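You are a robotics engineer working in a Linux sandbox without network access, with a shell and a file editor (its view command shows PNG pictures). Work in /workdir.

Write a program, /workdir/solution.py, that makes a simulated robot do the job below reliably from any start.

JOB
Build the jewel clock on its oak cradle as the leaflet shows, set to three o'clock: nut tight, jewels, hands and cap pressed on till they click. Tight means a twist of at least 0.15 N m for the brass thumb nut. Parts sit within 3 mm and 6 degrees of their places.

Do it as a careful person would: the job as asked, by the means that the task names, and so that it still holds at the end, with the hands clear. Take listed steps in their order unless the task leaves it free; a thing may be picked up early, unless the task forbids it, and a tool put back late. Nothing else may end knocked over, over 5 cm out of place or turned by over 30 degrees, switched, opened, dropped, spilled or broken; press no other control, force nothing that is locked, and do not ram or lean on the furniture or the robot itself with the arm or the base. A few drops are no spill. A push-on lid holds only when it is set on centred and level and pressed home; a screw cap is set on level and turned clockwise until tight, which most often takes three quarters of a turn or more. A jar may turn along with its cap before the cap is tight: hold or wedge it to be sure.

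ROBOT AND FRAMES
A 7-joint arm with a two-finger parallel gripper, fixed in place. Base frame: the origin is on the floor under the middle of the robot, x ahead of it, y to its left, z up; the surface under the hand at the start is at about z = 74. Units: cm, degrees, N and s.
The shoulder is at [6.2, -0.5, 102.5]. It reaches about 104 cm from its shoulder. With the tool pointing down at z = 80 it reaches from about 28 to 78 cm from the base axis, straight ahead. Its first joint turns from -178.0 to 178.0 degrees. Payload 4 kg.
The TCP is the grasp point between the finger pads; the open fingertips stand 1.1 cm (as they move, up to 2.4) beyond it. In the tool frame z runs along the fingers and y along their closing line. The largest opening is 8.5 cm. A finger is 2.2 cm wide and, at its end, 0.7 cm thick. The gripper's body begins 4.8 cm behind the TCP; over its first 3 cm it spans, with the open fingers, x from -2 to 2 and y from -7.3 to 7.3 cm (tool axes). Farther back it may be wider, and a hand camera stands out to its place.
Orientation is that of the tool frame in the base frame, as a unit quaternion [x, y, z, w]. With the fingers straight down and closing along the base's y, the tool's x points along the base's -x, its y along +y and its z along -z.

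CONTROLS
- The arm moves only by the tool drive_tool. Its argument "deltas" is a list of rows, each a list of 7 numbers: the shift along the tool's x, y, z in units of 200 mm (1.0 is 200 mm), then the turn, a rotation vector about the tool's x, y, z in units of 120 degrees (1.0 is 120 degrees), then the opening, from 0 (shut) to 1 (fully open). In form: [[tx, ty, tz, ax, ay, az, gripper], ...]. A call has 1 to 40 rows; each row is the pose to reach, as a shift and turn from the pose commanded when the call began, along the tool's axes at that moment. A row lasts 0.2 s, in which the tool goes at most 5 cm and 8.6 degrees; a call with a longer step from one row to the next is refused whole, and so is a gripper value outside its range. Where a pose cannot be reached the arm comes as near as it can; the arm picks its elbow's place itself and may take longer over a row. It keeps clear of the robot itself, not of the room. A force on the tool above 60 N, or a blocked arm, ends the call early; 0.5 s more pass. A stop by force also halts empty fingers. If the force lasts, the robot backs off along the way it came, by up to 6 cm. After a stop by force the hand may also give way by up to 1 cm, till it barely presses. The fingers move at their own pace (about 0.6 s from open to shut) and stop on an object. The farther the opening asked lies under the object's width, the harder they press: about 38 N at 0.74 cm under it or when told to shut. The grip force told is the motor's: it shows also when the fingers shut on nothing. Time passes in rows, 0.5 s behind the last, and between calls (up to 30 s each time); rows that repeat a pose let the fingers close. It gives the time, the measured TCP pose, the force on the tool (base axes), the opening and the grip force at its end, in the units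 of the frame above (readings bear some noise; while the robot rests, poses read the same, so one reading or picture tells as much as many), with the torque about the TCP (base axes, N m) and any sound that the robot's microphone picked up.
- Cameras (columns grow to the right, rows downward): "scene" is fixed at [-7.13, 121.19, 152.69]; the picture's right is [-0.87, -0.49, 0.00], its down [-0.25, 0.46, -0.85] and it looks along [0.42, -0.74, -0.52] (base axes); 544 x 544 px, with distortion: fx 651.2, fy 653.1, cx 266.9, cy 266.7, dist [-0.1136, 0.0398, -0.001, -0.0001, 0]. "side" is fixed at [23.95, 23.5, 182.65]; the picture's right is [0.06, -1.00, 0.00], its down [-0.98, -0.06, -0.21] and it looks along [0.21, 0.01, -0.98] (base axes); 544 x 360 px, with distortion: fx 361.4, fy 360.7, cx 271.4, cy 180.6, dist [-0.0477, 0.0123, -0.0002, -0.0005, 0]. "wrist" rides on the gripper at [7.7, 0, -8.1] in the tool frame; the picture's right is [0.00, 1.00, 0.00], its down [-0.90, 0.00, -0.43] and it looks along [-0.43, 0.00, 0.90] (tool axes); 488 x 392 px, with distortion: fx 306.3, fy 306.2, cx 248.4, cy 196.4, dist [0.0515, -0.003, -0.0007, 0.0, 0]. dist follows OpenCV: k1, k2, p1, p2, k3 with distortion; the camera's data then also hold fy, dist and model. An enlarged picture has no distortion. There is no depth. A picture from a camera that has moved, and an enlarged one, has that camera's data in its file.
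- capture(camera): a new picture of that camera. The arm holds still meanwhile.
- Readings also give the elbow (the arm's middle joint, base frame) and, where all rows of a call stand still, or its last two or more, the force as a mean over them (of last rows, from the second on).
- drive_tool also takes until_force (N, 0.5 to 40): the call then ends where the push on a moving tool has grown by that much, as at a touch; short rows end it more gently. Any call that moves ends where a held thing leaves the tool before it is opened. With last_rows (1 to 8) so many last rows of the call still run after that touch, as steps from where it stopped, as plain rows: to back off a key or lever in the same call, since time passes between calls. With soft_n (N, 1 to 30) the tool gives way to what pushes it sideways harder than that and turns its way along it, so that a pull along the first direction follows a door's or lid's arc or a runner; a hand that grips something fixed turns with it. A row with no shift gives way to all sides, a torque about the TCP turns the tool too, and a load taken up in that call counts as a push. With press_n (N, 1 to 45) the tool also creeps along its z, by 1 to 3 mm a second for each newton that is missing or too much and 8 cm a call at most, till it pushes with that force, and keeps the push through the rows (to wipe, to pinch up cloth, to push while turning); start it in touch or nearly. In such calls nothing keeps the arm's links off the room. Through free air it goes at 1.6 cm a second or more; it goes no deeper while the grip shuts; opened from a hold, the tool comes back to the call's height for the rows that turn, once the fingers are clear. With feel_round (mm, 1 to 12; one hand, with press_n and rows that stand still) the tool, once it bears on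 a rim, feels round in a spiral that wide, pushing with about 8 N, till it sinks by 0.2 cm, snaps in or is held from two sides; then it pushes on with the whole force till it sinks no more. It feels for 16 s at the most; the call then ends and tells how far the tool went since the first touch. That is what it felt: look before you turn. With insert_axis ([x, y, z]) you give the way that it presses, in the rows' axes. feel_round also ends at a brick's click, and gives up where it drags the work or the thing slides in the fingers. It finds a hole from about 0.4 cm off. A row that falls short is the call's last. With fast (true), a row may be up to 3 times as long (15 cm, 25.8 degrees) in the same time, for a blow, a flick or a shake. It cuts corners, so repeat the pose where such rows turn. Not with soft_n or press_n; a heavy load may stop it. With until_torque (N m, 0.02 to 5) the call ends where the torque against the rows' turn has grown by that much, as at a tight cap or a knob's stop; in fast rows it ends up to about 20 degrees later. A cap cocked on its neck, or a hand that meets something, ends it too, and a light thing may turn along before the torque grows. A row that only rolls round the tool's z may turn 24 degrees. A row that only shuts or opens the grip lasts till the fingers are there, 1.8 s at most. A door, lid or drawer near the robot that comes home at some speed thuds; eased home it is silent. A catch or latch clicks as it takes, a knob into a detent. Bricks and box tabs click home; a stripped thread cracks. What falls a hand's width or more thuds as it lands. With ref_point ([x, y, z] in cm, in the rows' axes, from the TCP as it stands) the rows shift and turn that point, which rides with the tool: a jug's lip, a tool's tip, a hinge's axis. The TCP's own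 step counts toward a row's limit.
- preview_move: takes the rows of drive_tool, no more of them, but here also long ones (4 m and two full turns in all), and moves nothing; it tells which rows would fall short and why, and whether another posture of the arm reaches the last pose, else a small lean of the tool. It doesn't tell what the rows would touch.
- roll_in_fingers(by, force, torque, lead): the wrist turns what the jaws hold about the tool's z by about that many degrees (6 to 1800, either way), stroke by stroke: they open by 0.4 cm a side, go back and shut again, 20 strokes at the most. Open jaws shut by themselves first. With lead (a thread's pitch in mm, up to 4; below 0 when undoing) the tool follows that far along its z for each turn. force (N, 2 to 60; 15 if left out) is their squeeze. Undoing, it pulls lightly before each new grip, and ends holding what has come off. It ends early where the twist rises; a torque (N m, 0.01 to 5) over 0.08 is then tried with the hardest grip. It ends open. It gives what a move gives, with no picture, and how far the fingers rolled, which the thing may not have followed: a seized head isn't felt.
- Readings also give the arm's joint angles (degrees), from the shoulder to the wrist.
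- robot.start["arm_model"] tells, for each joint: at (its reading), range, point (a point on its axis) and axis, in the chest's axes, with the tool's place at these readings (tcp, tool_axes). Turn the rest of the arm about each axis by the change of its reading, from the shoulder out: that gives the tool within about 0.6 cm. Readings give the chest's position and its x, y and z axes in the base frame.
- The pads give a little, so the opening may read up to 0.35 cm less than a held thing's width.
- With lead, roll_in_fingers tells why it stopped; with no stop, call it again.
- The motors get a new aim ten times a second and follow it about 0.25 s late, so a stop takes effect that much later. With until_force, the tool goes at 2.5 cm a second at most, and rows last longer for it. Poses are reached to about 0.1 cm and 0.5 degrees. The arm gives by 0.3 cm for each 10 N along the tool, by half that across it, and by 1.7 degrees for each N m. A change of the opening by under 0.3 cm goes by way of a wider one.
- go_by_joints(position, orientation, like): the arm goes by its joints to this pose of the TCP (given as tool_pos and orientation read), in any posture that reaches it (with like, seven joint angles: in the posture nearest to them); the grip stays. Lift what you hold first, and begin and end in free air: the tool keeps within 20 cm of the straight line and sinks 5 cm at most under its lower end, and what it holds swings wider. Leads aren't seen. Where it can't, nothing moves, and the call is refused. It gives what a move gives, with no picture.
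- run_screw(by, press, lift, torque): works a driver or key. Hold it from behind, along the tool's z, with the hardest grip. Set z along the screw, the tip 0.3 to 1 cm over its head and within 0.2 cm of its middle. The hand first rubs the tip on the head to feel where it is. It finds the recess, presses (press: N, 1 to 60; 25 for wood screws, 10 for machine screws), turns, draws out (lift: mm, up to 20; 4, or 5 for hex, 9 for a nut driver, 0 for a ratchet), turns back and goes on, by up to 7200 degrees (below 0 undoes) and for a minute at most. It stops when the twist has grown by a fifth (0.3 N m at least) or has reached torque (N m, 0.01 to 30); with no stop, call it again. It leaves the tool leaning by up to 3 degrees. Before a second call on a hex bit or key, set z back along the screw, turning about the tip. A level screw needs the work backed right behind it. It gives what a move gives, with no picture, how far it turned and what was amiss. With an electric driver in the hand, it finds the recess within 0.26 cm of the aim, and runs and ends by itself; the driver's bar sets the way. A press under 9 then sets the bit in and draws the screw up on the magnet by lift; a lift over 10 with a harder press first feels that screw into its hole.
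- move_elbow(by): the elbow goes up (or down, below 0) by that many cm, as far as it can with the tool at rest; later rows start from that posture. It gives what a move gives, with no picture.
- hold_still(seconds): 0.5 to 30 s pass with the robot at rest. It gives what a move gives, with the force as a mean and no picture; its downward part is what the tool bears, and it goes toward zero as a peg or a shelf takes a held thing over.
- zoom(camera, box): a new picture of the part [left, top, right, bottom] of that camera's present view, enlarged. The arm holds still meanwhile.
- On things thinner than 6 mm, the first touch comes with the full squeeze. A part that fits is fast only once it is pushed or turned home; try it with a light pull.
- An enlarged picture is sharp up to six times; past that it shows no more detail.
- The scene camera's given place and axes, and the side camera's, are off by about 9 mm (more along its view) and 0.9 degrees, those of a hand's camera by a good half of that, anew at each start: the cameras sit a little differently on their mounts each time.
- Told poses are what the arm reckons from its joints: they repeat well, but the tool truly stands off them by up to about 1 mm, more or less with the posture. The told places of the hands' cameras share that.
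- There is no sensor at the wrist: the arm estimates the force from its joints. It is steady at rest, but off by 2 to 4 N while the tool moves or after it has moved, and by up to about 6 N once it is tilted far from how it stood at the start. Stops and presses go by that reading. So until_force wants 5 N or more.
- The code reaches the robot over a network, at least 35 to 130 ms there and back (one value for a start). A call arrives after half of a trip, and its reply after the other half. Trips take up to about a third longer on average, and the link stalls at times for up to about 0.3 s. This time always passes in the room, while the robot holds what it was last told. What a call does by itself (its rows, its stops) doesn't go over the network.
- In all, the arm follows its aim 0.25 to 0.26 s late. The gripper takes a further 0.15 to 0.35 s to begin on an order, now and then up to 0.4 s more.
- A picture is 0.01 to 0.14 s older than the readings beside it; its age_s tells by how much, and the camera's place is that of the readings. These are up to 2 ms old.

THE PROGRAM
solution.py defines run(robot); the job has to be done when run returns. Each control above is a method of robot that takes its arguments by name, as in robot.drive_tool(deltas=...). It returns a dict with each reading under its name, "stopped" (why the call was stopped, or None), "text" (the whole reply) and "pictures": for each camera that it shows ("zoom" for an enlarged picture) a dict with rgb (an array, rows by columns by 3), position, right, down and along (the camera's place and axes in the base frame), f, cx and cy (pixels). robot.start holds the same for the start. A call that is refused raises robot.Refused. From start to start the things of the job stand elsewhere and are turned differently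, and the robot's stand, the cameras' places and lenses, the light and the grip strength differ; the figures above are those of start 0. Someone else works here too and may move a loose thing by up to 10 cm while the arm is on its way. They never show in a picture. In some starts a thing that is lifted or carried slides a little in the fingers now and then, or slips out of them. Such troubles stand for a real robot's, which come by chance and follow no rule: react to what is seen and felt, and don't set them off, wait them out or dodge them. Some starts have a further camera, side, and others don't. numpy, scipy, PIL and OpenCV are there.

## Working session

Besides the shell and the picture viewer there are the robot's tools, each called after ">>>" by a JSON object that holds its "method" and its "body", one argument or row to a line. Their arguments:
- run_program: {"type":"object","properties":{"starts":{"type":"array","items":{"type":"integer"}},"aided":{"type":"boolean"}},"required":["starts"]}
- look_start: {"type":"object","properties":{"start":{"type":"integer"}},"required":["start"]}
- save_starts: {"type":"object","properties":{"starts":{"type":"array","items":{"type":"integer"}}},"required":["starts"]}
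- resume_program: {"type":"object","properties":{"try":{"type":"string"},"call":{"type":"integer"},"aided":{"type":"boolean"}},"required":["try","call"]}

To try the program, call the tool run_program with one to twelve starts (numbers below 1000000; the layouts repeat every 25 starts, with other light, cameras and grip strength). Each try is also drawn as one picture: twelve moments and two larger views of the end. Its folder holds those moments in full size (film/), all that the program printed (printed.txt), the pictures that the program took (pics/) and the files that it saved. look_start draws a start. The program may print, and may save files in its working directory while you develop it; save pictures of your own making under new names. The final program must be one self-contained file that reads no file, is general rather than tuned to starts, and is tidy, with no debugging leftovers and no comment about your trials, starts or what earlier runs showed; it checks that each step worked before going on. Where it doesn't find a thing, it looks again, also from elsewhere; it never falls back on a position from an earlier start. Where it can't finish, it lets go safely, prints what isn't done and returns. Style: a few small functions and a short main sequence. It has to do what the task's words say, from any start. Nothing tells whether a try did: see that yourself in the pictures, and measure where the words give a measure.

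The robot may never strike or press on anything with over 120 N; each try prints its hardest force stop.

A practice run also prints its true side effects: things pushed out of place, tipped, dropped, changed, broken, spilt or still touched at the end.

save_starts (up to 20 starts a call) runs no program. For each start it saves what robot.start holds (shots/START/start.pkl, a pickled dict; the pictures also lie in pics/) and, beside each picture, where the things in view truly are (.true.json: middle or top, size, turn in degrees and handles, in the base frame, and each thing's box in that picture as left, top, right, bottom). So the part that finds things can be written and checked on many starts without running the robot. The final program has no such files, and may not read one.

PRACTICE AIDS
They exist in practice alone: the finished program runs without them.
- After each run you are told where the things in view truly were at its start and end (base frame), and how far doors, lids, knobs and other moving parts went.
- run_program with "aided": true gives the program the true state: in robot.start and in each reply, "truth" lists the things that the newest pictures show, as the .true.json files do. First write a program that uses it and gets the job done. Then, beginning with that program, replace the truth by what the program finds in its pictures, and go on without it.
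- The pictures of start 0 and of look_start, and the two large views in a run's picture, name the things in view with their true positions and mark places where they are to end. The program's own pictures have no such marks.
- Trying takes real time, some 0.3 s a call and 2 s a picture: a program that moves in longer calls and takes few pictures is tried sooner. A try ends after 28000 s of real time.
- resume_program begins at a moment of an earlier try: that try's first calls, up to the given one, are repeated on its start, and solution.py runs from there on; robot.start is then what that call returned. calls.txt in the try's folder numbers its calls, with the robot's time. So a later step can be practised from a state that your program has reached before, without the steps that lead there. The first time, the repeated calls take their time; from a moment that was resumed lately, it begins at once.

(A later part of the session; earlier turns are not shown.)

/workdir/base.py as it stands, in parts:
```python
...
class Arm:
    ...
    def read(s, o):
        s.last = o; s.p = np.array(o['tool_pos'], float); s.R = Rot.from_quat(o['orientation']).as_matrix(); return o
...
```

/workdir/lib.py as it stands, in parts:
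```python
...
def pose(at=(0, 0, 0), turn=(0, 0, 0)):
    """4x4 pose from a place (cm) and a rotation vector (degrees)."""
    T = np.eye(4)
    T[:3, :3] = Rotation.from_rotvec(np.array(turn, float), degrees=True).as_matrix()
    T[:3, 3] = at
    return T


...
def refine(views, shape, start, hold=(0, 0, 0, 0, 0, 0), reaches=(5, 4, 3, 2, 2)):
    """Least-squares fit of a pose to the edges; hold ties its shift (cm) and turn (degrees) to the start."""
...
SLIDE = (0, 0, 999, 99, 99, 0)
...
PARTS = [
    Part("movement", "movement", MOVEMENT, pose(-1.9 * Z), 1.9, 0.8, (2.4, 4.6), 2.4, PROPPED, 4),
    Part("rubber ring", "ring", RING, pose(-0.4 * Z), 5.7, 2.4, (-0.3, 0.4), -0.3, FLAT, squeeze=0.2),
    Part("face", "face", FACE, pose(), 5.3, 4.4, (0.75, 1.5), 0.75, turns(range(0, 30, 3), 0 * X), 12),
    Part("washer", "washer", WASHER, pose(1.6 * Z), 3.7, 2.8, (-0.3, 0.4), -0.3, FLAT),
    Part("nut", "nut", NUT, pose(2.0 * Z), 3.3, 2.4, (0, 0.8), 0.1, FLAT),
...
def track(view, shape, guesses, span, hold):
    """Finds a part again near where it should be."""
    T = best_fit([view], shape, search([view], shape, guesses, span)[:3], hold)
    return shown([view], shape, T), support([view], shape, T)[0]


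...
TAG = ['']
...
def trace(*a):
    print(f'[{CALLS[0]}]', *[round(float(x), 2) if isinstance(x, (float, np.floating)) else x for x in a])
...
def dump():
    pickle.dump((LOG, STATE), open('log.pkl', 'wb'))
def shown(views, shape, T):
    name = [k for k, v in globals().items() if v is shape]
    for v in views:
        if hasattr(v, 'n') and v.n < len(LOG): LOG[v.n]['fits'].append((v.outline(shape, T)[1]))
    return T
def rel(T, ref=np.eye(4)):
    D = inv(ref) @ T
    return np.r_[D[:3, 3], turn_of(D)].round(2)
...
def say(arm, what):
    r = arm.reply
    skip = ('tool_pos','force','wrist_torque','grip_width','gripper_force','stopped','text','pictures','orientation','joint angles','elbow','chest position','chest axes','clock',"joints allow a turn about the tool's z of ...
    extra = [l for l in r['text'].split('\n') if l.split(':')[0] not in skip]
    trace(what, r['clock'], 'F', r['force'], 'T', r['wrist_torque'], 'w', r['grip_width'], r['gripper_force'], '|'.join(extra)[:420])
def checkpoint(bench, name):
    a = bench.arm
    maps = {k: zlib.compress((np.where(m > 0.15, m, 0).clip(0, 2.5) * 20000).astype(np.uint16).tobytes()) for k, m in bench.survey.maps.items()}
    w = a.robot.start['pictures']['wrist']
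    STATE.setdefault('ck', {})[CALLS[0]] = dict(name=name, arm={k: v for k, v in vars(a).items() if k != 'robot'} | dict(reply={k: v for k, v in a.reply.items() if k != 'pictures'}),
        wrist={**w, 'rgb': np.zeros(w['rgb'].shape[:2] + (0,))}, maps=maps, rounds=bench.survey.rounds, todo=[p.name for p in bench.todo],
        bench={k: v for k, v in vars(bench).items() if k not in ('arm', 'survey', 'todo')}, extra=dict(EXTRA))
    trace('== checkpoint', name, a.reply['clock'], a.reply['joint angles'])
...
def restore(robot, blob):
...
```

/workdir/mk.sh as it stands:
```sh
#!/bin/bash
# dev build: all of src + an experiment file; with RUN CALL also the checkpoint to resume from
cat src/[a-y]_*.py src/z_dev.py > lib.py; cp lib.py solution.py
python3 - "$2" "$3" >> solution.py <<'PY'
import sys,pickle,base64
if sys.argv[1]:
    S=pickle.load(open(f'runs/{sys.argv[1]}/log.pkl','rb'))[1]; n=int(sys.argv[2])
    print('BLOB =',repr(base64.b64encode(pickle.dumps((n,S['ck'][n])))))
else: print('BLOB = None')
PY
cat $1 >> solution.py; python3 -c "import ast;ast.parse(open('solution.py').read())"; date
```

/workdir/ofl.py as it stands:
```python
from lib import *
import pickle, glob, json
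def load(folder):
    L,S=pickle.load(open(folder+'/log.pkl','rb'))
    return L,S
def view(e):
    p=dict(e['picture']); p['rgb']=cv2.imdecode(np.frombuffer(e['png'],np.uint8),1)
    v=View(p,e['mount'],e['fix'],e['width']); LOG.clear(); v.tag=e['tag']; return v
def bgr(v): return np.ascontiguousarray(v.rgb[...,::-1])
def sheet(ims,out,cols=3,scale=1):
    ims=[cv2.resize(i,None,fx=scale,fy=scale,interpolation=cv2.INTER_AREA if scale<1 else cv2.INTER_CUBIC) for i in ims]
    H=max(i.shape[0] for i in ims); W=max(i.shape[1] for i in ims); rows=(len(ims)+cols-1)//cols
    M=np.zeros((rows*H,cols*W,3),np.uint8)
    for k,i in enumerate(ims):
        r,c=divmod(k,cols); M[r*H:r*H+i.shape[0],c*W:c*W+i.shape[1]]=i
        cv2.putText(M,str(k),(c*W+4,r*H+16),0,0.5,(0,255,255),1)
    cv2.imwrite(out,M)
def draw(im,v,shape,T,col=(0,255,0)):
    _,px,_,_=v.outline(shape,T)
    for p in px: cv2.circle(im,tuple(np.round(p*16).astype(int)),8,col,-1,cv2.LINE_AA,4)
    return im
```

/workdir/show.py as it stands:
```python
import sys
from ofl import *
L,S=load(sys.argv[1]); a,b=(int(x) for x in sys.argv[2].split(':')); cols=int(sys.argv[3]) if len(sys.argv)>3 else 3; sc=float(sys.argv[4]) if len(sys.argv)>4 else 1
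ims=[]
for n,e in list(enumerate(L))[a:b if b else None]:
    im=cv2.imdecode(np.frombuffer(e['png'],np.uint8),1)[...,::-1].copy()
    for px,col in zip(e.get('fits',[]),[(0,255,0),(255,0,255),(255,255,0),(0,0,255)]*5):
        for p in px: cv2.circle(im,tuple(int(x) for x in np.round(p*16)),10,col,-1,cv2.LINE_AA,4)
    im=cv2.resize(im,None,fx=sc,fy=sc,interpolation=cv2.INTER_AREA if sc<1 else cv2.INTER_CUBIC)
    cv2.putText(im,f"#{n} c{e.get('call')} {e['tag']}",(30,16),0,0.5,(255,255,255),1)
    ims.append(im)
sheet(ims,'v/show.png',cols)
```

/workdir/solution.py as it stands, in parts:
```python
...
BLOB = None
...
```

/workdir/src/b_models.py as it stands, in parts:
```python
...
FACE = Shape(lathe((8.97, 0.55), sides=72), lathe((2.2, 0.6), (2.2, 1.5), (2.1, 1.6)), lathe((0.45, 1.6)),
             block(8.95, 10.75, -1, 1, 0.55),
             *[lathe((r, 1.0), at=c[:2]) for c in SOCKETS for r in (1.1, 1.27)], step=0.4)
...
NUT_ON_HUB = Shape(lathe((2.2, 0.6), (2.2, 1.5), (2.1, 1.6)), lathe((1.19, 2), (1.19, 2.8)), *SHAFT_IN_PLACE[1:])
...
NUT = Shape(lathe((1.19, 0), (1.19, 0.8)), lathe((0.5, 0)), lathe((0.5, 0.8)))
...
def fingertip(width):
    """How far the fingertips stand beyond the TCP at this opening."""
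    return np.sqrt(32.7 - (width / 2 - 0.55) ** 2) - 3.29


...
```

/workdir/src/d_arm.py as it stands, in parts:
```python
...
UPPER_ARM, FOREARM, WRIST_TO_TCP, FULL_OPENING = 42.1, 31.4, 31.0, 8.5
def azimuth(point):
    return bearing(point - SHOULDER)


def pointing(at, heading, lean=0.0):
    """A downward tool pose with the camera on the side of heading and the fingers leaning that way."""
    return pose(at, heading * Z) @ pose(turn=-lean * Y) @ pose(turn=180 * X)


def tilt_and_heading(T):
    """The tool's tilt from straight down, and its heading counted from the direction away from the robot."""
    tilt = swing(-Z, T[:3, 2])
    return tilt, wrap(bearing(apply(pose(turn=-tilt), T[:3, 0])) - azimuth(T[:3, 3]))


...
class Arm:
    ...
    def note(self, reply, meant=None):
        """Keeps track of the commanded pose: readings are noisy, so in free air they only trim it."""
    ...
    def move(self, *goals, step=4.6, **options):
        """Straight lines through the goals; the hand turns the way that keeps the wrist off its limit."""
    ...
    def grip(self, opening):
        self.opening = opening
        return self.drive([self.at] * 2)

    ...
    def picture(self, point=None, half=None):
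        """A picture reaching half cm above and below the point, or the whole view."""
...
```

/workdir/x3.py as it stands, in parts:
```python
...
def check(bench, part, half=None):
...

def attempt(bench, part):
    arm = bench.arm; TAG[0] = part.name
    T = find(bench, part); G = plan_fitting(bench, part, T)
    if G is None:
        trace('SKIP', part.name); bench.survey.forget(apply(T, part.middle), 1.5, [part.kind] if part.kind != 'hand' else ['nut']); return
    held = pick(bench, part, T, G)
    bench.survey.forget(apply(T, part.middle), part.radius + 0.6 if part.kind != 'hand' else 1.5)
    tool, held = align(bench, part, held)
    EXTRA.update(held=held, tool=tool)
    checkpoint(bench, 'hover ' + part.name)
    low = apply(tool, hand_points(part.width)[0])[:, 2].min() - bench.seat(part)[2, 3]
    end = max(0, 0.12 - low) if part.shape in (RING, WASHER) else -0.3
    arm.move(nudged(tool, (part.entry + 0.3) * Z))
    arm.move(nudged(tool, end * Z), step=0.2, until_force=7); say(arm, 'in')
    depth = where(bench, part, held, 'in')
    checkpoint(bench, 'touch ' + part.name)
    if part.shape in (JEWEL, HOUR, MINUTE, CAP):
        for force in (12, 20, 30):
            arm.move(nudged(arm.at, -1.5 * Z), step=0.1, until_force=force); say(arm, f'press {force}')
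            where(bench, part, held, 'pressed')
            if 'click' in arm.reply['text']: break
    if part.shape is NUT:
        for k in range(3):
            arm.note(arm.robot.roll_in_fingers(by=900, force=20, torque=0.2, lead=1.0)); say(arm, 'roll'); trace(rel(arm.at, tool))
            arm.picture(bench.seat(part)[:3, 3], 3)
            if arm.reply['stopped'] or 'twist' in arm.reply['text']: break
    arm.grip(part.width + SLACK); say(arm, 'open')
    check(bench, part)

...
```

```bash
cd /workdir && cat > pp.sh <<'E'
#!/bin/bash
# compact view of a printed.txt
sed -e 's/; the commanded pose now lies on the row.s line, as far along as the tool got//; s/the force on the tool changed by as much as was asked/FORCE/; s/; the commanded pose is now the measured one//; s/mean force/mF/; s/  */ /g; s/\[ /[/g; s/-0\. /0 /g; s/ 0\. / 0 /g; s/0\.\]/0]/g; s/ \]/]/g' runs/$1/printed.txt | grep -v -E "${2:-^$}" | cut -c1-${3:-260}
E
chmod +x pp.sh; ./pp.sh 014_start0 'checkpoint (hover|touch)|hold|above|calibr' 420
```

```text
[32] == checkpoint start 47.4 [1.0, -0.2, 13.3, 109.6, 0.6, 45.0, -0.5]
[36] recognise movement 0.82 True [-7.6 39.22 -2.4 0.31 0.19 -4.65]
[41] down [-0.03 -0.04 0.02 0.09 -0.06 -0.03] [0.03 -0.06 0 0. 0 -0.1] dz 0.2
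[42] grip 0.76 37.9
[45] in hand 0.65 [0.01 0.01 0 0.21 -0.06 -0.07] free 0.76 [0.07 0.01 -0.19 0.35 -0.46 -0.08]
[45] mark 0.88 [0.02 -0.06 0 0 0 -0.07] dz 0.1
[47] in 69.7 F [-0.4, -0.5, 5.7] T [-0.15, 0.26, 0.05] w 0.76 38.1 
[48] in depth [0.08 0.07 -0.12 0.14 -0.08]
[48] in hand 0.49 [-0.08 0.02 -0.01 0.02 0.03 -0.08] free 0.59 [0.24 0.02 -0.1 -0.62 -9.56 -0.26]
[49] open 71.7 F [1.4, 1.2, 0.5] T [-0.18, 0.19, 0.06] w 2.13 0.0 mF: [0.95, 0.34, 1.41]
[54] seated [0.03 0.11 0.07 0 0. 0.18] z 0.07 0.68
[54] == checkpoint done movement 76.4 [22.0, 37.5, -9.1, 81.5, 6.4, 61.6, -10.4]
[59] recognise rubber ring 0.89 True [-11.51 24.49 -1.6 -0.15 0.83 -0.25]
[64] down [0.04 0.01 -0.08 0.24 0.03 -0.09] [0.03 0 0 0 0 0.18] dz 0.03
[65] grip 2.4 4.6
[68] in hand 0.76 [0.01 0.01 0 0.03 -0.08 0.12] free 0.77 [0.03 0.01 -0.04 0.87 -0.33 0.35]
[68] mark 0.69 [-0.06 0 0. 0 0 0] dz 0.01
[70] in 99.3 F [1.1, -0.7, -1.3] T [0.21, 0.3, 0.02] w 2.4 5.3 
[71] in depth [-0.02 0.02 0.32 0.07 -0.05]
[71] in hand 0.6 [0. 0 0 0.02 -0.1 -1.22] free 0.67 [0.07 0 -0.11 0.91 0.23 0.02]
[72] open 100.8 F [-0.1, -0.4, -0.5] T [0.15, 0.09, -0.01] w 3.75 0.0 mF: [0.57, -0.62, -0.78]
[77] seated [0.01 0.07 -0.04 0 0 6.53] z -0.44 0.76
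[77] shaft [0.02 0 0 0.01 0 0.]
[77] == checkpoint done rubber ring 104.0 [22.9, 36.3, -8.3, 80.8, 6.0, 63.1, -10.1]
[81] recognise face 0.85 True [8.49 21.68 -2.5 0.55 -0.09 98.49]
[86] down [0.06 0.05 -0.1 -0.03 0.2 0.28] [0.01 -0.03 0 0 0 -0.01] dz 0.14
[87] grip 4.35 37.0
[90] in hand 0.49 [-0.01 0.06 -0.01 -0.34 -0.27 0.1] free 0.75 [0.06 0.01 -0.18 0.19 0.03 0.1]
[92] in 127.2 F [0.1, 1.1, -0.2] T [-0.24, 0.17, -0.03] w 4.35 36.8 stopped in row 17: FORCE
[93] in depth [-0.01 0.06 2.85 -0.16 -0.17]
[93] in hand 0.56 [0.01 -0.02 -0.01 -0.06 -0.37 0.11] free 0.77 [0.07 -0.05 -0.17 0.51 0.32 0]
[94] open 128.8 F [1.5, 0.8, 0.7] T [-0.02, 0.33, -0.09] w 5.72 0.1 mF: [1.47, 1.01, 0.01]
[99] seated [0.05 -0.03 0.12 0.01 0 0.13] z 0.12 0.77
[99] == checkpoint done face 134.4 [22.8, 36.0, -7.6, 80.1, 4.8, 64.1, -8.8]
[103] recognise washer 0.74 True [-11.52 30.51 -1.62 0.46 -0.01 0.47]
[108] down [-0.07 0.04 0.01 -0.04 0.04 0.21] [0.03 -0.04 0 0 0. -0.66] dz -0.01
[109] grip 2.59 22.3
[112] in hand 0.6 [-0.25 0.03 0 -0.01 0 5.07] free 0.67 [-0.4 0.02 0.21 -2.35 -2.14 3.99]
[112] mark 0.47 [0.02 -0.06 0 0 0 0] dz 0.24
[114] in 155.6 F [0.8, 2.5, 0.6] T [-0.2, 0.29, 0.02] w 2.59 22.5 
[115] in depth [-0.09 0.02 0.38 0.2 0.36]
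[115] in hand 0.46 [-0.04 -0.03 0 0.03 0.03 0.68] free 0.62 [0.06 -0.01 -0.3 -2.69 -6.55 0.79]
[116] open 157.1 F [0.8, 2.4, 1.0] T [-0.21, 0.3, 0.0] w 4.13 0.1 mF: [0.79, 2.42, 0.77]
[121] seated [-0.05 0.11 -0.09 0 0. -0.68] z 1.51 0.5
[121] == checkpoint done washer 160.4 [23.6, 35.3, -6.8, 78.3, 4.7, 66.6, -9.1]
[125] recognise nut 0.73 True [-17.38 36.47 -3.33 4.69 -0.52 5.33]
[130] down [-0.03 0.03 0.09 -0.05 -0.05 0.05] [-0.05 0 0 0 0 -2.39] dz 0.05
[131] grip 2.35 36.6
[134] in hand 0.57 [0.07 -0.02 0 -0.04 0.05 -1.52] free 0.72 [0.17 0.01 -0.13 -0.6 3.67 5.14]
[134] mark 0.45 [0. 0 0 0 0 0] dz 0.24
[136] in 182.6 F [1.5, 1.5, 1.1] T [-0.1, 0.21, 0.04] w 2.35 36.9 stopped in row 19: FORCE
[137] in depth [-0.02 0.03 0.56 -0.03 -0.17]
[137] in hand 0.47 [-0.01 0 0 -0.04 0.01 4.46] free 0.63 [0.08 0.03 -0.11 -0.29 3.37 6.63]
[138] roll 243.9 F [-0.4, -1.5, -0.9] T [0.32, 0.04, -0.19] w 3.65 0.0 mF: [-0.18, -0.6, -0.99]|fingers rolled: 900.0|strokes: 6
[138] [-0.12 -0.02 -0.5 -1.04 -0.15 -179.93]
[140] roll 314.6 F [1.1, -0.9, -1.0] T [0.19, 0.25, -0.17] w 3.51 0.1 mF: [1.28, -1.21, -0.29]|fingers rolled: 900.0|strokes: 6
[140] [-0.15 -0.12 -0.49 -1.28 -0.75 -179.45]
[142] roll 382.3 F [0.5, 1.3, 1.1] T [-0.09, -0.05, -0.11] w 0.51 35.3 mF: [0.78, 1.06, 1.85]|fingers rolled: 701.0|strokes: 5
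[142] [-0.15 -0.25 -0.9 1.25 2.08 116.14]
[144] open 383.8 F [-0.2, -0.7, -0.8] T [0.03, -0.1, -0.18] w 3.67 0.1 mF: [-0.64, -0.6, -0.28]
[149] seated [-0.21 0.06 0.07 0 0 3.84] z 2.07 0.52
[149] == checkpoint done nut 390.0 [26.0, 34.6, -2.1, 78.4, 1.4, 66.8, -6.5]
[154] recognise red jewel at 12 0.75 True [0.5 -36.76 -2.5 0.17 -0.09 -6.71]
[159] down [0 0.04 0.02 -0.08 0.2 0.02] [-0.04 -0.02 0 0. 0 -0.28] dz 0.08
[160] grip 1.97 37.7
[163] in hand 0.74 [0 0.02 0 0 0.01 0.96] free 0.77 [0.04 0.02 -0.07 0.21 -0.19 -1.]
[163] mark 0.44 [-0.33 0.15 0 0 0 -0.44] dz -0.06
[165] in 410.0 F [-1.3, -1.0, 5.8] T [0.14, -0.09, 0.01] w 1.97 37.6 heard: snap
[166] in depth [0.06 -0.08 0.01 0.03 -0.15]
[166] in hand 0.65 [-0.01 0 0 0.07 -0.17 -4.64] free 0.74 [-0.03 0 0 -0.05 -1.45 -1.12]
[167] press 12 412.6 F [-0.2, -0.4, 1.6] T [0.19, -0.18, -0.05] w 1.97 37.4 stopped in row 9: FORCE
[168] pressed depth [0.06 -0.08 0.01 0.04 -0.13]
[168] in hand 0.64 [-0.02 0 0 0.02 -0.18 5.94] free 0.74 [-0.03 0 0 0 -1.53 -0.18]
[169] press 20 416.4 F [0.5, -0.2, -0.7] T [0.07, 0.21, 0.06] w 1.97 38.3 stopped in row 15: FORCE
[170] pressed depth [0.07 -0.07 0.01 0.03 -0.11]
[170] in hand 0.61 [-0.02 0 0 0 -0.18 5.61] free 0.72 [-0.03 0 -0.01 -0.06 -1.54 0.67]
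[171] press 30 420.3 F [-8.0, -2.6, 23.1] T [-0.21, 0.5, -0.09] w 1.97 38.0 
[172] pressed depth [0.16 -0.03 -0.01 0.04 -0.25]
[172] in hand 0.61 [-0.02 0 0 -0.02 -0.18 4.91] free 0.72 [-0.04 0 0.01 -0.04 -1.72 1.06]
[173] open 422.0 F [-0.4, -1.0, -0.4] T [0.37, 0.03, -0.13] w 3.24 0.1 mF: [-0.1, -1.19, 0.07]
[179] seated [0.15 0.06 0.01 0 0. -0.86] z 0.61 0.73
[179] == checkpoint done red jewel at 12 426.0 [24.6, 44.1, 0.1, 63.0, 0.3, 73.0, -5.3]
[183] recognise orange jewel at 1 0.81 True [-6.17 -19.14 -2.51 0.34 0.22 1.7]
[188] down [-0.05 -0.07 -0.03 0.19 -0.02 -0.22] [-0.01 0.06 0 0. 0 5.55] dz 0.08
[189] grip 2.0 37.8
[192] in hand 0.72 [-0.03 0.02 0 0 0.03 2.09] free 0.75 [0. 0.02 -0.05 0.11 0.24 2.83]
[192] mark 0.48 [0.31 -0.02 0 0 0 -0.83] dz 0.06
[194] in 443.2 F [-2.1, -0.1, 0.6] T [0.25, -0.23, 0.15] w 2.0 38.0 heard: snap|stopped in row 5: FORCE
[195] in depth [-0.08 0.04 0.01 -0.1 -0.07]
[195] in hand 0.66 [-0.02 0 0. 0.02 -0.18 1.41] free 0.73 [-0.04 0 0.02 0.09 -1.35 3.73]
[196] press 12 445.7 F [0.7, 0.2, -0.5] T [0.14, 0.2, 0.0] w 2.0 37.7 stopped in row 9: FORCE
[197] pressed depth [-0.08 0.03 0.01 -0.09 -0.07]
[197] in hand 0.68 [-0.01 0 0. 0.02 -0.18 3.04] free 0.72 [-0.04 0 0.02 0.08 -1.35 3.56]
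[198] press 20 449.2 F [-0.8, 1.5, 0.1] T [-0.08, 0.04, 0.01] w 2.0 38.2 stopped in row 14: FORCE
[199] pressed depth [-0.09 0.02 0 -0.08 -0.04]
[199] in hand 0.65 [-0.01 0 0 0.04 -0.15 4.78] free 0.74 [-0.04 0 0.02 0.06 -1.41 3.53]
[200] press 30 453.2 F [-9.1, 0.2, 25.4] T [-0.19, 0.44, -0.02] w 2.0 37.8 
[201] pressed depth [-0.06 0.04 0 0.02 -0.18]
[201] in hand 0.61 [-0.01 0 0. -0.01 -0.14 -0.65] free 0.74 [-0.05 0 0.03 0.09 -1.63 3.49]
[202] open 454.9 F [-0.1, 0.3, -1.4] T [-0.01, 0.02, -0.07] w 3.24 0.1 mF: [0.24, -0.12, -0.56]
[208] seated [-0.03 0.1 -0.01 0 0. -0.53] z 0.59 0.66
[208] == checkpoint done orange jewel at 1 458.9 [21.0, 41.7, -0.7, 67.8, 0.7, 70.8, -5.3]
[212] recognise yellow jewel at 2 0.88 True [-17.45 7.66 -3.45 0.05 0.22 4.02]
[217] down [0.02 -0.01 -0.02 0.13 0 0.23] [-0.01 -0.01 0 0. 0 4.02] dz 0.08
[218] grip 2.0 37.7
[222] in hand 0.71 [-0.01 0.03 0 0.01 -0.04 2.48] free 0.73 [0.01 0.02 -0.04 0.22 -0.59 2.62]
[222] mark 0.5 [-0.08 -0.11 0 0 0 1.22] dz 0.14
[224] in 478.4 F [-0.6, -0.7, 0.4] T [0.18, 0.06, 0.18] w 2.0 37.7 heard: snap|stopped in row 5: FORCE
[225] in depth [0.01 -0.02 0.04 -0.07 0.05]
[225] in hand 0.63 [-0.01 0 0 0 -0.15 0.48] free 0.72 [-0.08 -0.01 0.07 0.39 -1.7 4.19]
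[226] press 12 480.9 F [-0.8, -0.1, -0.5] T [0.14, 0.03, 0.16] w 2.0 37.3 stopped in row 9: FORCE
[227] pressed depth [0 -0.02 0.04 -0.06 0.07]
[227] in hand 0.62 [-0.01 0 0 0.01 -0.14 1.98] free 0.72 [-0.08 -0.01 0.07 0.39 -1.72 4.09]
[228] press 20 484.2 F [-0.3, 0.4, -0.5] T [-0.1, 0.26, -0.02] w 2.0 37.8 stopped in row 13: FORCE
[229] pressed depth [-0.01 -0.02 0.04 -0.06 0.1]
[229] in hand 0.63 [-0.01 0 0 0.02 -0.13 0.89] free 0.71 [-0.08 -0.01 0.07 0.32 -1.71 4.37]
[230] press 30 488.1 F [-9.8, -1.6, 24.7] T [-0.24, 0.35, 0.0] w 2.0 37.7 
[231] pressed depth [0.02 -0.02 0.03 -0.05 -0.01]
[231] in hand 0.62 [-0.01 0 0 -0.02 -0.1 1.71] free 0.71 [-0.09 -0.01 0.07 0.26 -1.7 4.27]
[232] open 490.5 F [0.9, -0.2, 0.0] T [0.05, 0.31, -0.07] w 3.24 0.0 mF: [0.56, 0.06, -0.25]
[238] seated [-0.03 0.05 -0.03 0 0. -1.61] z 0.57 0.67
[238] == checkpoint done yellow jewel at 2 494.4 [19.2, 37.3, -1.4, 76.5, 1.5, 66.2, -6.4]
[242] recognise hour hand 0.87 True [14.03 -8.3 -2.51 0.41 1.77 -98.63]
[247] down [0 0 -0.05 -0.14 0.05 -0.2] [0.04 0 0 0 0 -0.54] dz -0.08
[248] grip 1.59 28.7
[251] in hand 0.56 [-0.03 0.01 0 -0.01 -0.05 6.99] free 0.57 [-0.07 0.01 0.03 -3.44 4.31 -7.42]
[251] mark 0.49 [-0.02 0.05 0 0. 0 0] dz 0.23
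[253] in 515.3 F [0.1, 0.2, -0.3] T [0.23, 0.06, 0.09] w 1.59 28.6 heard: snap|stopped in row 15: FORCE
[254] in depth [0.04 0.07 0.07 -0.12 0.12]
[254] in hand 0.41 [0.01 0.02 0 -0.01 -0.01 3.94] free 0.43 [-0.1 0.01 0.14 1.69 3.42 8.96]
[255] press 12 517.6 F [0.4, 1.4, 0.2] T [0.08, 0.18, -0.01] w 1.59 28.1 stopped in row 8: FORCE
[256] pressed depth [0.06 0.05 0.08 -0.1 0.08]
[256] in hand 0.45 [-0.01 0 0 0. 0 -2.11] free 0.46 [-0.11 0.01 0.15 1.58 2.58 8.4]
[257] press 20 521.4 F [0.9, 0.5, -0.3] T [-0.01, 0.31, 0.08] w 1.59 28.2 stopped in row 15: FORCE
[258] pressed depth [0.01 0.07 -0.07 0.2 0.11]
[258] in hand 0.41 [0.75 0.05 0 0. 0.02 -7.2] free 0.43 [0.75 0.06 0 -3.16 -0.05 -8.14]
[259] press 30 525.3 F [-8.1, -2.8, 25.7] T [-0.07, 0.28, 0.05] w 1.59 28.9 
[260] pressed depth [0.01 0.11 -0.11 0.45 0.01]
[260] in hand 0.4 [0.72 0.04 0.01 -0.01 -0.01 3.93] free 0.47 [0.55 0.04 0.49 -2.27 6.79 -0.55]
[261] open 527.7 F [0.5, 0.9, -0.2] T [-0.04, 0.04, -0.06] w 2.89 0.0 mF: [-0.28, 0.72, -0.42]
[267] seated [-0.02 0.1 0.14 0 0. -0.84] z 3.04 0.47
[267] == checkpoint done hour hand 531.8 [25.2, 34.4, -3.9, 77.0, 2.6, 69.0, -7.3]
[271] recognise minute hand 0.87 True [10.23 -23.31 -2.55 -1.69 -2. 52.32]
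[276] down [0.04 0.09 0.02 0.09 -0.1 -0.01] [-0.02 -0.03 0 0 0 0.06] dz -0.2
[277] grip 1.57 26.4
[280] in hand 0.57 [-0.01 0.01 0 0. -0.03 -0.88] free 0.66 [-0.06 0 0.09 -2.25 -8. -1.3]
[280] mark 0.31 [0.03 0 0. 0 0. 0] dz 0.26
[282] in 553.2 F [-0.2, -1.3, 6.5] T [0.12, 0.23, 0.01] w 1.57 26.7 heard: snap
[283] in depth [0.04 -0.06 0.03 0.02 -0.26]
[283] in hand 0.58 [0.01 0 0 -0.01 -0.01 0.36] free 0.64 [-0.12 -0.02 0.17 -2.74 -1.99 0.09]
[284] press 12 555.9 F [0.0, -0.1, 1.3] T [-0.06, 0.01, 0.13] w 1.57 26.5 heard: pop|stopped in row 9: FORCE
[285] pressed depth [0.04 -0.05 -0.06 -0.02 -0.22]
[285] in hand 0.64 [-0.12 -0.01 0 -0.01 -0.02 0.03] free 0.66 [-0.07 -0.01 -0.04 -0.59 -9.18 -0.81]
[286] press 20 560.1 F [0.7, -2.4, 0.1] T [0.4, 0.17, -0.1] w 1.57 26.1 stopped in row 16: FORCE
[287] pressed depth [0.05 -0.06 -0.35 0.04 -0.54]
[287] in hand 0.56 [-0.4 0 0 0 -0.01 -0.51] free 0.63 [-0.18 -0.02 -0.27 -2.87 -3.69 -0.81]
[288] press 30 564.0 F [-5.9, -4.5, 23.2] T [0.18, 0.06, -0.19] w 1.57 26.4 heard: snap
[289] pressed depth [0.14 -0.08 -0.82 -0.12 -0.52]
[289] in hand 0.52 [-0.33 -0.08 0 0.01 0.01 -0.2] free 0.56 [-0.31 -0.05 0 5.01 3.76 0.1]
[290] open 566.4 F [0.0, 1.5, 1.3] T [0.15, 0.17, -0.03] w 2.89 0.1 mF: [0.16, 0.81, 0.81]
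[296] seated [0.02 0 0.04 0 0 0.17] z 3.84 0.77
[296] == checkpoint done minute hand 570.8 [25.4, 34.1, -3.6, 76.0, 2.3, 70.3, -7.0]
[300] recognise cap 0.76 True [15.62 -1.11 -2.46 0.28 -0.16 2.89]
[306] down [0.01 0.09 0.03 -0.12 0.37 0.05] [0.06 0.02 0 0 0 12.08] dz 0.07
[307] grip 1.32 24.1
[311] in hand 0.75 [0.04 0.01 0 0.02 0.02 -0.39] free 0.76 [0.06 0.01 -0.03 0.57 0.33 -0.04]
[311] mark 0.35 [0.01 0.01 0 0. 0 0.] dz 0.22
[313] in 596.5 F [0.2, 2.0, 0.2] T [-0.25, 0.1, -0.11] w 1.32 24.1 stopped in row 6: FORCE
[314] in depth [-0.01 -0.04 0.26 0.07 -0.01]
[314] in hand 0.73 [0. 0.01 0 0 0.07 0.14] free 0.76 [0.05 0 -0.07 0.46 0.25 -0.02]
[315] press 12 598.9 F [1.4, -0.6, -0.8] T [0.07, 0.2, -0.06] w 1.32 24.1 heard: snap|stopped in row 8: FORCE
[316] pressed depth [0.01 -0.05 0.12 0.32 -0.06]
[316] in hand 0.71 [0. 0 0 0.06 0.06 -1.44] free 0.75 [0.05 0 -0.08 0.42 0 -0.01]
[317] press 20 602.8 F [-4.0, -2.4, 18.0] T [-0.12, 0.23, 0.09] w 1.32 23.8 
[318] pressed depth [0.14 -0.01 -0.2 0.21 -0.21]
[318] in hand 0.44 [-0.3 0 0 0.04 0.15 -2.25] free 0.77 [-0.08 0.01 -0.36 0.19 0.06 -0.04]
[319] press 30 606.7 F [-10.4, -7.4, 40.9] T [0.06, 0.44, 0.0] w 1.35 24.7 
[320] pressed depth [0.21 0.03 -0.26 0.64 -0.27]
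[320] in hand 0.42 [-0.37 0 -0.01 -0.02 0.05 0.4] free 0.74 [-0.12 0.01 -0.41 -0.2 -0.31 -0.01]
[321] open 609.1 F [0.1, 0.4, -2.0] T [0.14, 0.09, -0.14] w 2.65 0.0 mF: [-0.15, 0.68, -2.18]|heard: pop
[327] seated [0.14 0.07 0.24 0 0 -1.87] z 4.94 0.63
[327] == checkpoint done cap 613.3 [28.5, 33.5, 1.8, 75.1, -0.9, 71.9, -4.4]
```

```bash
cd /workdir && ./pp.sh 014_start10 'checkpoint|hold|above|calibr|press (20|30)|pressed|open' 330 | awk 'NR<=75' | grep -v -E '^\[[0-9]+\] (down|grip)'; python3 - <<'E'
from ofl import *
for r in ('014_start0','014_start10'):
    L,S=load('runs/'+r)
    print([(n,e['call']) for n,e in enumerate(L) if e['tag']=='nut'])
    for c in S['calls']:
        if c[1]=='roll_in_fingers': print(c[0], c[3].replace('\n',' | ')[:700],'\n')
E
```

```text
[35] recognise movement 0.83 True [-13.2 15.36 -2.48 0.07 -0.16 133.89]
[44] in hand 0.46 [0.46 0.07 0 -0.04 -0.04 -0.15] free 0.69 [0.11 -0.03 0.85 0.42 -0.8 0.18]
[44] mark 0.84 [0.01 0.06 0 0. 0 -0.49] dz 0.25
[47] in 66.4 F [0.1, -3.1, 0.8] T [-0.04, -0.19, -0.05] w 0.73 30.9 stopped in row 9: FORCE
[48] in depth [-0.06 -0.07 1.15 0.06 0.12]
[48] in hand 0.46 [0.1 -0.11 0 0.16 -0.02 -0.2] free 0.6 [-0.1 -0.08 0.46 -0.12 2.34 -0.39]
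[55] seated [0.12 0.2 0.02 0 0 0.31] z 0.02 0.76
[59] recognise rubber ring 0.9 True [-11.5 24.54 -1.66 0.07 0.61 -0.19]
[68] in hand 0.54 [-0.16 0.01 0 0.01 -0.01 -1.] free 0.8 [-0.12 -0.06 -0.08 7.28 -1.95 -2.07]
[68] mark 0.68 [-0.01 -0.01 0 0. 0 0] dz 0.01
[70] in 97.5 F [-0.8, -0.3, 1.3] T [-0.15, 0.01, 0.05] w 2.24 0.1 
[71] in depth [-0.08 0.02 0.45 0.1 0.13]
[71] in hand 0.19 [0.64 -0.19 0 -0.01 -0.01 -1.2] free 0.27 [0.85 -0.2 -0.29 -3.67 5.08 -9.68]
[77] seated [-0.36 0.22 1. 0 0. 1.63] z 0.6 0.17
[77] shaft [0.01 0.06 0 0 0 0]
[81] recognise face 0.87 True [6.98 27.08 -2.51 0.01 -0.24 104.59]
[91] in hand 0.66 [0.01 -0.05 -0.02 0.07 0.09 0.02] free 0.72 [0.04 -0.04 -0.07 0.05 0.2 -0.01]
[93] in 130.5 F [-1.2, -1.1, 0.6] T [0.05, 0.01, 0.07] w 4.39 30.3 stopped in row 30: FORCE
[94] in depth [-0.01 -0.02 0.04 0.05 -0.14]
[94] in hand 0.7 [0.01 0 -0.02 0.04 0.05 0] free 0.73 [0.03 0 -0.05 0.02 -0.04 -0.03]
[100] seated [-0.03 -0.04 -0.18 0 0 0.04] z -0.18 0.55
[104] recognise washer 0.7 True [-11.46 30.55 -1.64 0.72 -0.36 -0.19]
[113] in hand 0.58 [-0.01 -0.08 0 -0.01 0.02 -1.48] free 0.64 [-0.25 -0.05 0.28 2.01 -1.81 0.63]
[113] mark 0.51 [0.01 0.01 0 0. 0 0] dz 0.22
[115] in 158.0 F [-0.4, 0.7, 1.7] T [-0.2, -0.03, -0.1] w 2.67 23.4 
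[116] in depth [0 0.03 0.44 -0.03 0.16]
[116] in hand 0.48 [-0.08 0.05 0 0.01 0.08 -0.13] free 0.62 [-0.08 0.05 -0.11 0.46 -6.76 1.81]
[122] seated [0.04 0.13 -0.2 0 0 -3.75] z 1.4 0.49
[126] recognise nut 0.72 True [-8.26 48.26 -3.4 1.18 -4.23 -1.47]
[136] in hand 0.58 [-0.11 -0.05 -0.02 0.09 -0.01 -0.61] free 0.69 [-0.04 -0.05 -0.11 -0.93 3.44 -1.06]
[136] mark 0.47 [0.01 0.03 0 0. 0 0] dz 0.37
[138] in 186.1 F [-0.9, -1.4, 1.7] T [-0.07, -0.05, -0.08] w 2.28 25.3 stopped in row 20: FORCE
[139] in depth [0.07 -0.06 0.48 -0.24 -0.1]
[139] in hand 0.51 [-0.08 -0.02 -0.01 0.68 0 -3.99] free 0.64 [0.02 -0.01 -0.15 -0.82 3.01 -6.14]
[140] roll 232.6 F [-0.1, -1.2, 1.1] T [0.03, 0.06, -0.01] w 0.4 27.3 mF: [-0.2, -1.15, 1.99]|fingers rolled: 403.0|strokes: 4
[140] [-0.83 0.2 -1.76 -0.98 0.04 43.02]
[147] seated [-0.1 -0.01 0.29 0 0 3.79] z 2.29 0.48
[151] recognise red jewel at 12 0.75 True [-5.4 -12.58 -2.53 0.12 -0.34 3.19]
[161] in hand 0.7 [0.02 -0.04 0 0.04 0 0.1] free 0.73 [-0.03 -0.05 0.07 0.84 0.03 1.82]
[161] mark 0.54 [-0.1 -0.09 0 0. 0 0.38] dz 0.1
[163] in 258.7 F [-1.7, -0.1, 1.6] T [-0.01, -0.23, 0.06] w 1.95 30.6 heard: snap|stopped in row 6: FORCE
[164] in depth [0.03 -0.03 0.08 -0.1 0.08]
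[164] in hand 0.57 [0. 0.01 0 0.06 -0.02 -1.53] free 0.71 [-0.19 0 0.21 0.74 -1.51 2.45]
[165] press 12 261.4 F [-1.7, -0.1, 1.4] T [-0.11, -0.21, 0.0] w 1.95 30.4 stopped in row 10: FORCE
[166] in hand 0.58 [0. 0 0. 0.07 0 -1.1] free 0.7 [-0.19 -0.01 0.2 0.79 -1.48 2.19]
[168] in hand 0.61 [0. 0.01 0 0.07 -0.02 -0.07] free 0.71 [-0.2 -0.01 0.21 0.67 -1.57 2.41]
[170] in hand 0.59 [0. 0.01 0 0.06 -0.03 -1.01] free 0.71 [-0.2 -0.01 0.21 0.6 -1.63 2.55]
[177] seated [0.05 0.03 -0.04 0 0 -0.34] z 0.56 0.67
[181] recognise orange jewel at 1 0.65 True [5.29 -21.61 -2.53 0.21 -1.27 0.79]
[193] in hand 0.72 [0 -0.04 0 0.01 0.01 4.61] free 0.73 [0. -0.05 0 0.39 0.13 5.25]
[193] mark 0.59 [0.06 -0.05 0 0 0 0.31] dz 0.1
[195] in 295.2 F [0.0, -0.5, 2.7] T [-0.16, -0.05, -0.02] w 1.95 30.6 heard: snap|stopped in row 6: FORCE
[196] in depth [0. -0.05 0 0.02 -0.12]
[196] in hand 0.57 [0 0 0. 0.04 -0.05 -0.06] free 0.66 [-0.12 0 0.13 0.3 -1.3 1.08]
[197] press 12 297.9 F [-0.5, -1.2, 2.8] T [-0.16, 0.06, 0.08] w 1.95 30.9 stopped in row 10: FORCE
[198] in hand 0.53 [0 0 0. 0.07 -0.05 5.32] free 0.62 [-0.12 0 0.12 0.36 -1.33 1.48]
[200] in hand 0.52 [0. 0 0. 0.06 -0.06 1.63] free 0.64 [-0.12 0 0.12 0.45 -1.65 1.]
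[202] in hand 0.54 [0 0 0. 0.04 -0.05 4.77] free 0.63 [-0.14 0 0.13 0.17 -1.97 1.43]
[209] seated [0.08 0.09 0.01 0 0. 1.59] z 0.61 0.75
[213] recognise yellow jewel at 2 0.68 True [13.17 -37.46 -2.51 -0.01 -1.28 -4.79]
[(46, 123), (47, 125), (48, 127), (49, 130), (50, 134), (51, 137), (52, 139), (53, 141), (54, 143), (55, 147), (56, 149)]
138 clock: 243.9 | tool_pos: [54.43, 19.56, 82.46] | orientation: [-0.189, 0.982, 0.0, 0.005] | force: [-0.4, -1.5, -0.9] | mean force: [-0.18, -0.6, -0.99] | wrist_torque: [0.32, 0.04, -0.19] | grip_width: 3.65 | gripper_force: 0.0 | joint angles: [45.7, 46.8, 41.0, 89.9, -35.2, 56.1, -152.1] | elbow: [28.11, 21.7, 131.01] | chest position: [-0.0, -0.0, 102.49] | chest axes: [[1.0, 0.0, 0.0], [0.0, 1.0, 0.0], [0.0, 0.0, 1.0]] | fingers rolled: 900.0 | strokes: 6 

140 clock: 314.6 | tool_pos: [54.37, 19.64, 82.45] | orientation: [-0.185, 0.983, -0.003, 0.007] | force: [1.1, -0.9, -1.0] | mean force: [1.28, -1.21, -0.29] | wrist_torque: [0.19, 0.25, -0.17] | grip_width: 3.51 | gripper_force: 0.1 | joint angles: [46.7, 47.1, 42.2, 90.1, -35.8, 56.2, -152.3] | elbow: [27.79, 22.19, 130.81] | chest position: [-0.0, -0.0, 102.49] | chest axes: [[1.0, 0.0, 0.0], [0.0, 1.0, 0.0], [0.0, 0.0, 1.0]] | fingers rolled: 900.0 | strokes: 6 

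142 clock: 382.3 | tool_pos: [54.32, 19.76, 82.86] | orientation: [-0.68, 0.733, -0.013, 0.011] | force: [0.5, 1.3, 1.1] | mean force: [0.78, 1.06, 1.85] | wrist_torque: [-0.09, -0.05, -0.11] | grip_width: 0.51 | gripper_force: 35.3 | joint angles: [38.6, 42.5, 26.5, 90.7, -22.0, 50.2, -98.8] | elbow: [28.81, 17.4, 133.3] | chest position: [-0.0, -0.0, 102.49] | chest axes: [[1.0, 0.0, 0.0], [0.0, 1.0, 0.0], [0.0, 0.0, 1.0]] | fingers rolled: 701.0 | strokes: 5 | stopped: the grip shut on nothing 

[(46, 124), (47, 126), (48, 128), (49, 132), (50, 136), (51, 139), (52, 141), (53, 145), (54, 147)]
140 clock: 232.6 | tool_pos: [45.58, 44.96, 83.73] | orientation: [0.995, 0.052, 0.064, -0.055] | force: [-0.1, -1.2, 1.1] | mean force: [-0.2, -1.15, 1.99] | wrist_torque: [0.03, 0.06, -0.01] | grip_width: 0.4 | gripper_force: 27.3 | joint angles: [53.3, 44.0, 7.6, 82.1, -6.5, 44.5, -38.0] | elbow: [24.0, 23.18, 132.71] | chest position: [-0.01, 0.02, 102.49] | chest axes: [[1.0, 0.0, 0.0], [0.0, 1.0, 0.0], [0.0, 0.0, 1.0]] | fingers rolled: 403.0 | strokes: 4 | stopped: the grip shut on nothing 
```

```bash
cd /workdir && python3 show.py runs/014_start0 49:57 4 0.9; cp v/show.png v/s1.png;  python3 show.py runs/014_start10 50:54 4 0.9; python3 -c "
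import cv2,numpy as np
cv2.imwrite('v/show.png',np.vstack([cv2.imread('v/s1.png'),cv2.imread('v/show.png')]))"
```

```text
(no output)
```

View /workdir/v/show.png

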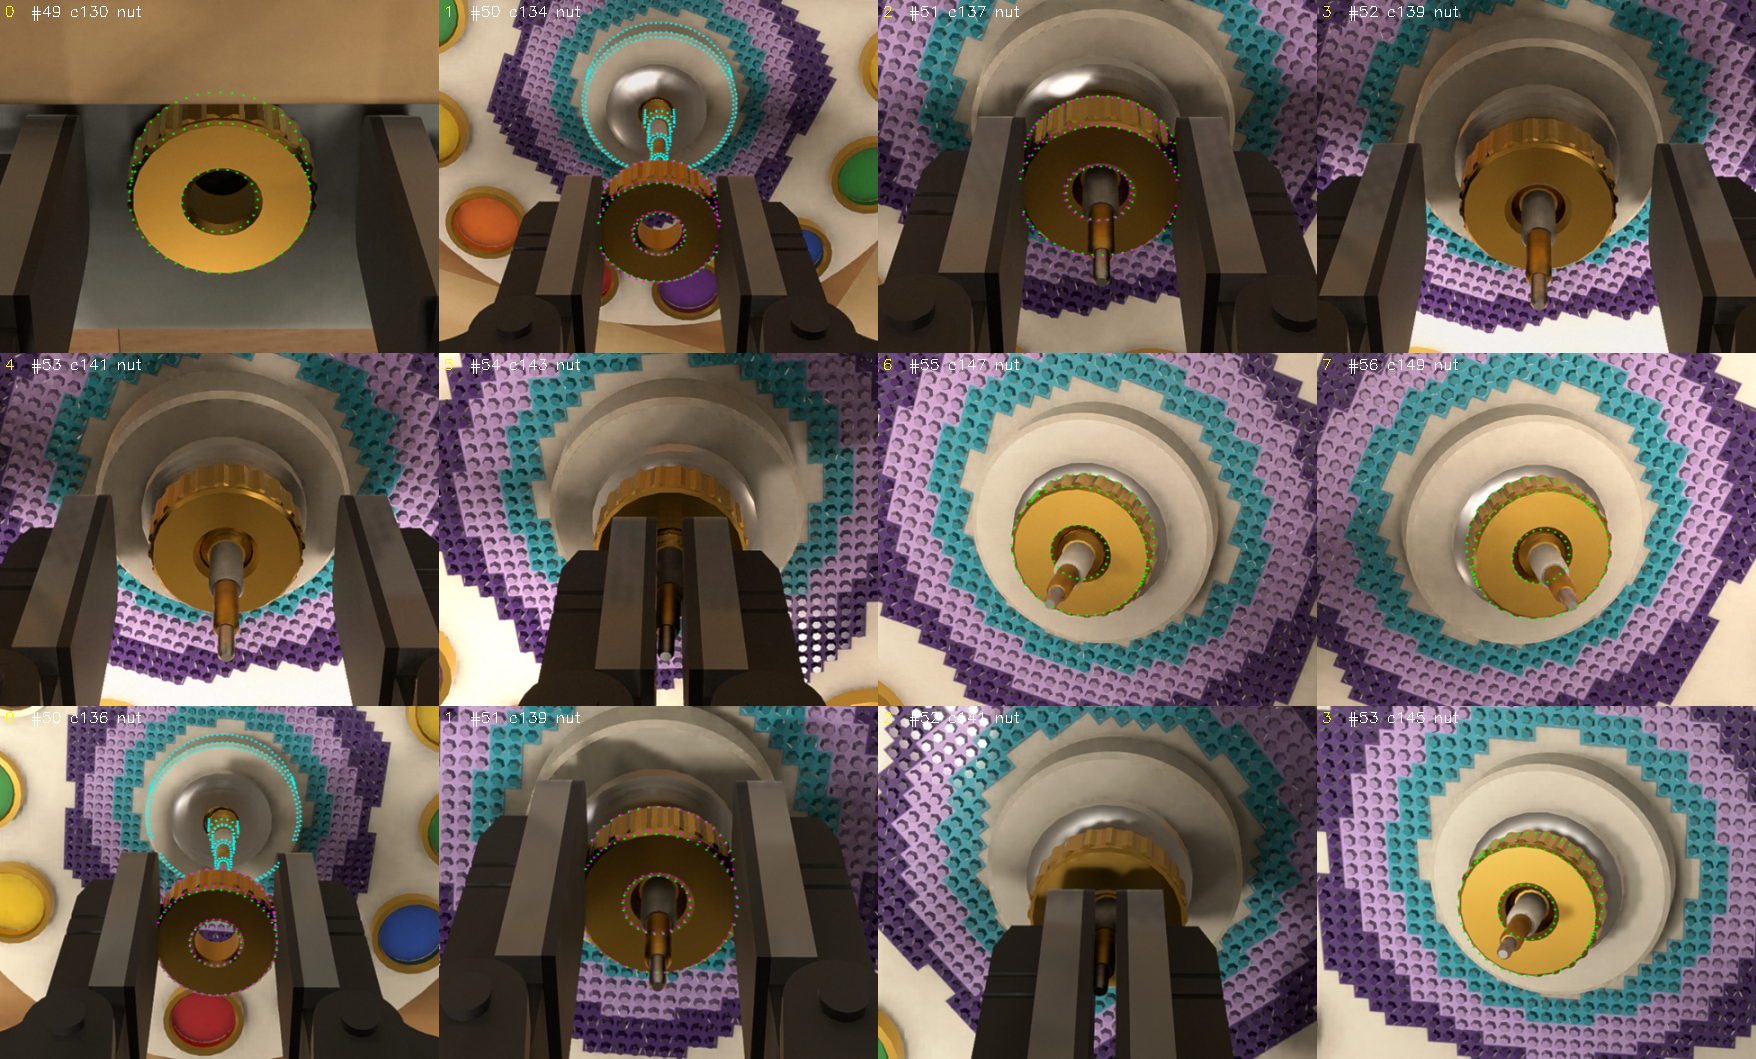

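```bash
cd /workdir && python3 - <<'E'
s=open('x3.py').read()
s=s[:s.index('def attempt')]
s+='''
def roll(arm, angle, rise=0, **options):
    n = int(abs(angle) / 23.9) + 1
    rows = [[0, 0, 0, 0, 0, angle * k / n / 120, arm.opening / FULL_OPENING] for k in range(1, n + 1)]
    return arm.note(arm.robot.drive_tool(deltas=rows, **options), arm.at @ pose(turn=angle * Z))

def run(robot):
    try:
        bench = restore(robot, BLOB); arm = bench.arm; part = PARTS[4]; TAG[0] = 'nut'
        axis = bench.clock[:3, 3]
        roll(arm, 100, until_torque=0.1); say(arm, 'first')
        z = 2.5
        for k in range(11):
            arm.grip(3.4)
            tool = pointing(axis + (z + 0.15 + fingertip(2.4)) * Z, azimuth(axis) + 120)
            roll(arm, tilt_and_heading(arm.at)[1] - 120)
            arm.move(tool)
            view = arm.picture(axis + 2.5 * Z, 3)
            N = shown([view], NUT, refine([view], NUT, pose(axis + z * Z), (300, 300, 0, 99, 99, 99)))
            H, share = track(view, NUT_ON_HUB, [bench.clock], 0.3, SLIDE[:5] + (99,))
            trace('nut z', rel(N, bench.clock)[:3], 'tool', rel(view.tool, tool), 'hub', rel(H, bench.clock)[:3], share)
            arm.grip(1.6); say(arm, 'grip')
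            before = tilt_and_heading(arm.at)[1]
            roll(arm, 240, until_torque=0.12); say(arm, 'stroke'); trace('   went', before - tilt_and_heading(arm.at)[1], (arm.at - tool)[:3, 3], arm.reply['joint angles'])
            z = max(2.0, z - 0.067)
            if arm.reply['stopped']:
                checkpoint(bench, 'snug')
                for k in range(8):
                    roll(arm, 3); say(arm, 'more'); trace('   ', tilt_and_heading(arm.at)[1])
                break
        arm.grip(3.4); check(bench, part)
        view = arm.picture(axis, 11); trace('face', rel(track(view, FACE, [bench.clock], 0.5, SLIDE)[0], bench.clock))
    except Exception: traceback.print_exc()
    dump()
'''
open('x4.py','w').write(s)
E
./mk.sh x4.py 014_start0 137
```

```text
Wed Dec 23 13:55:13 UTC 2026
```

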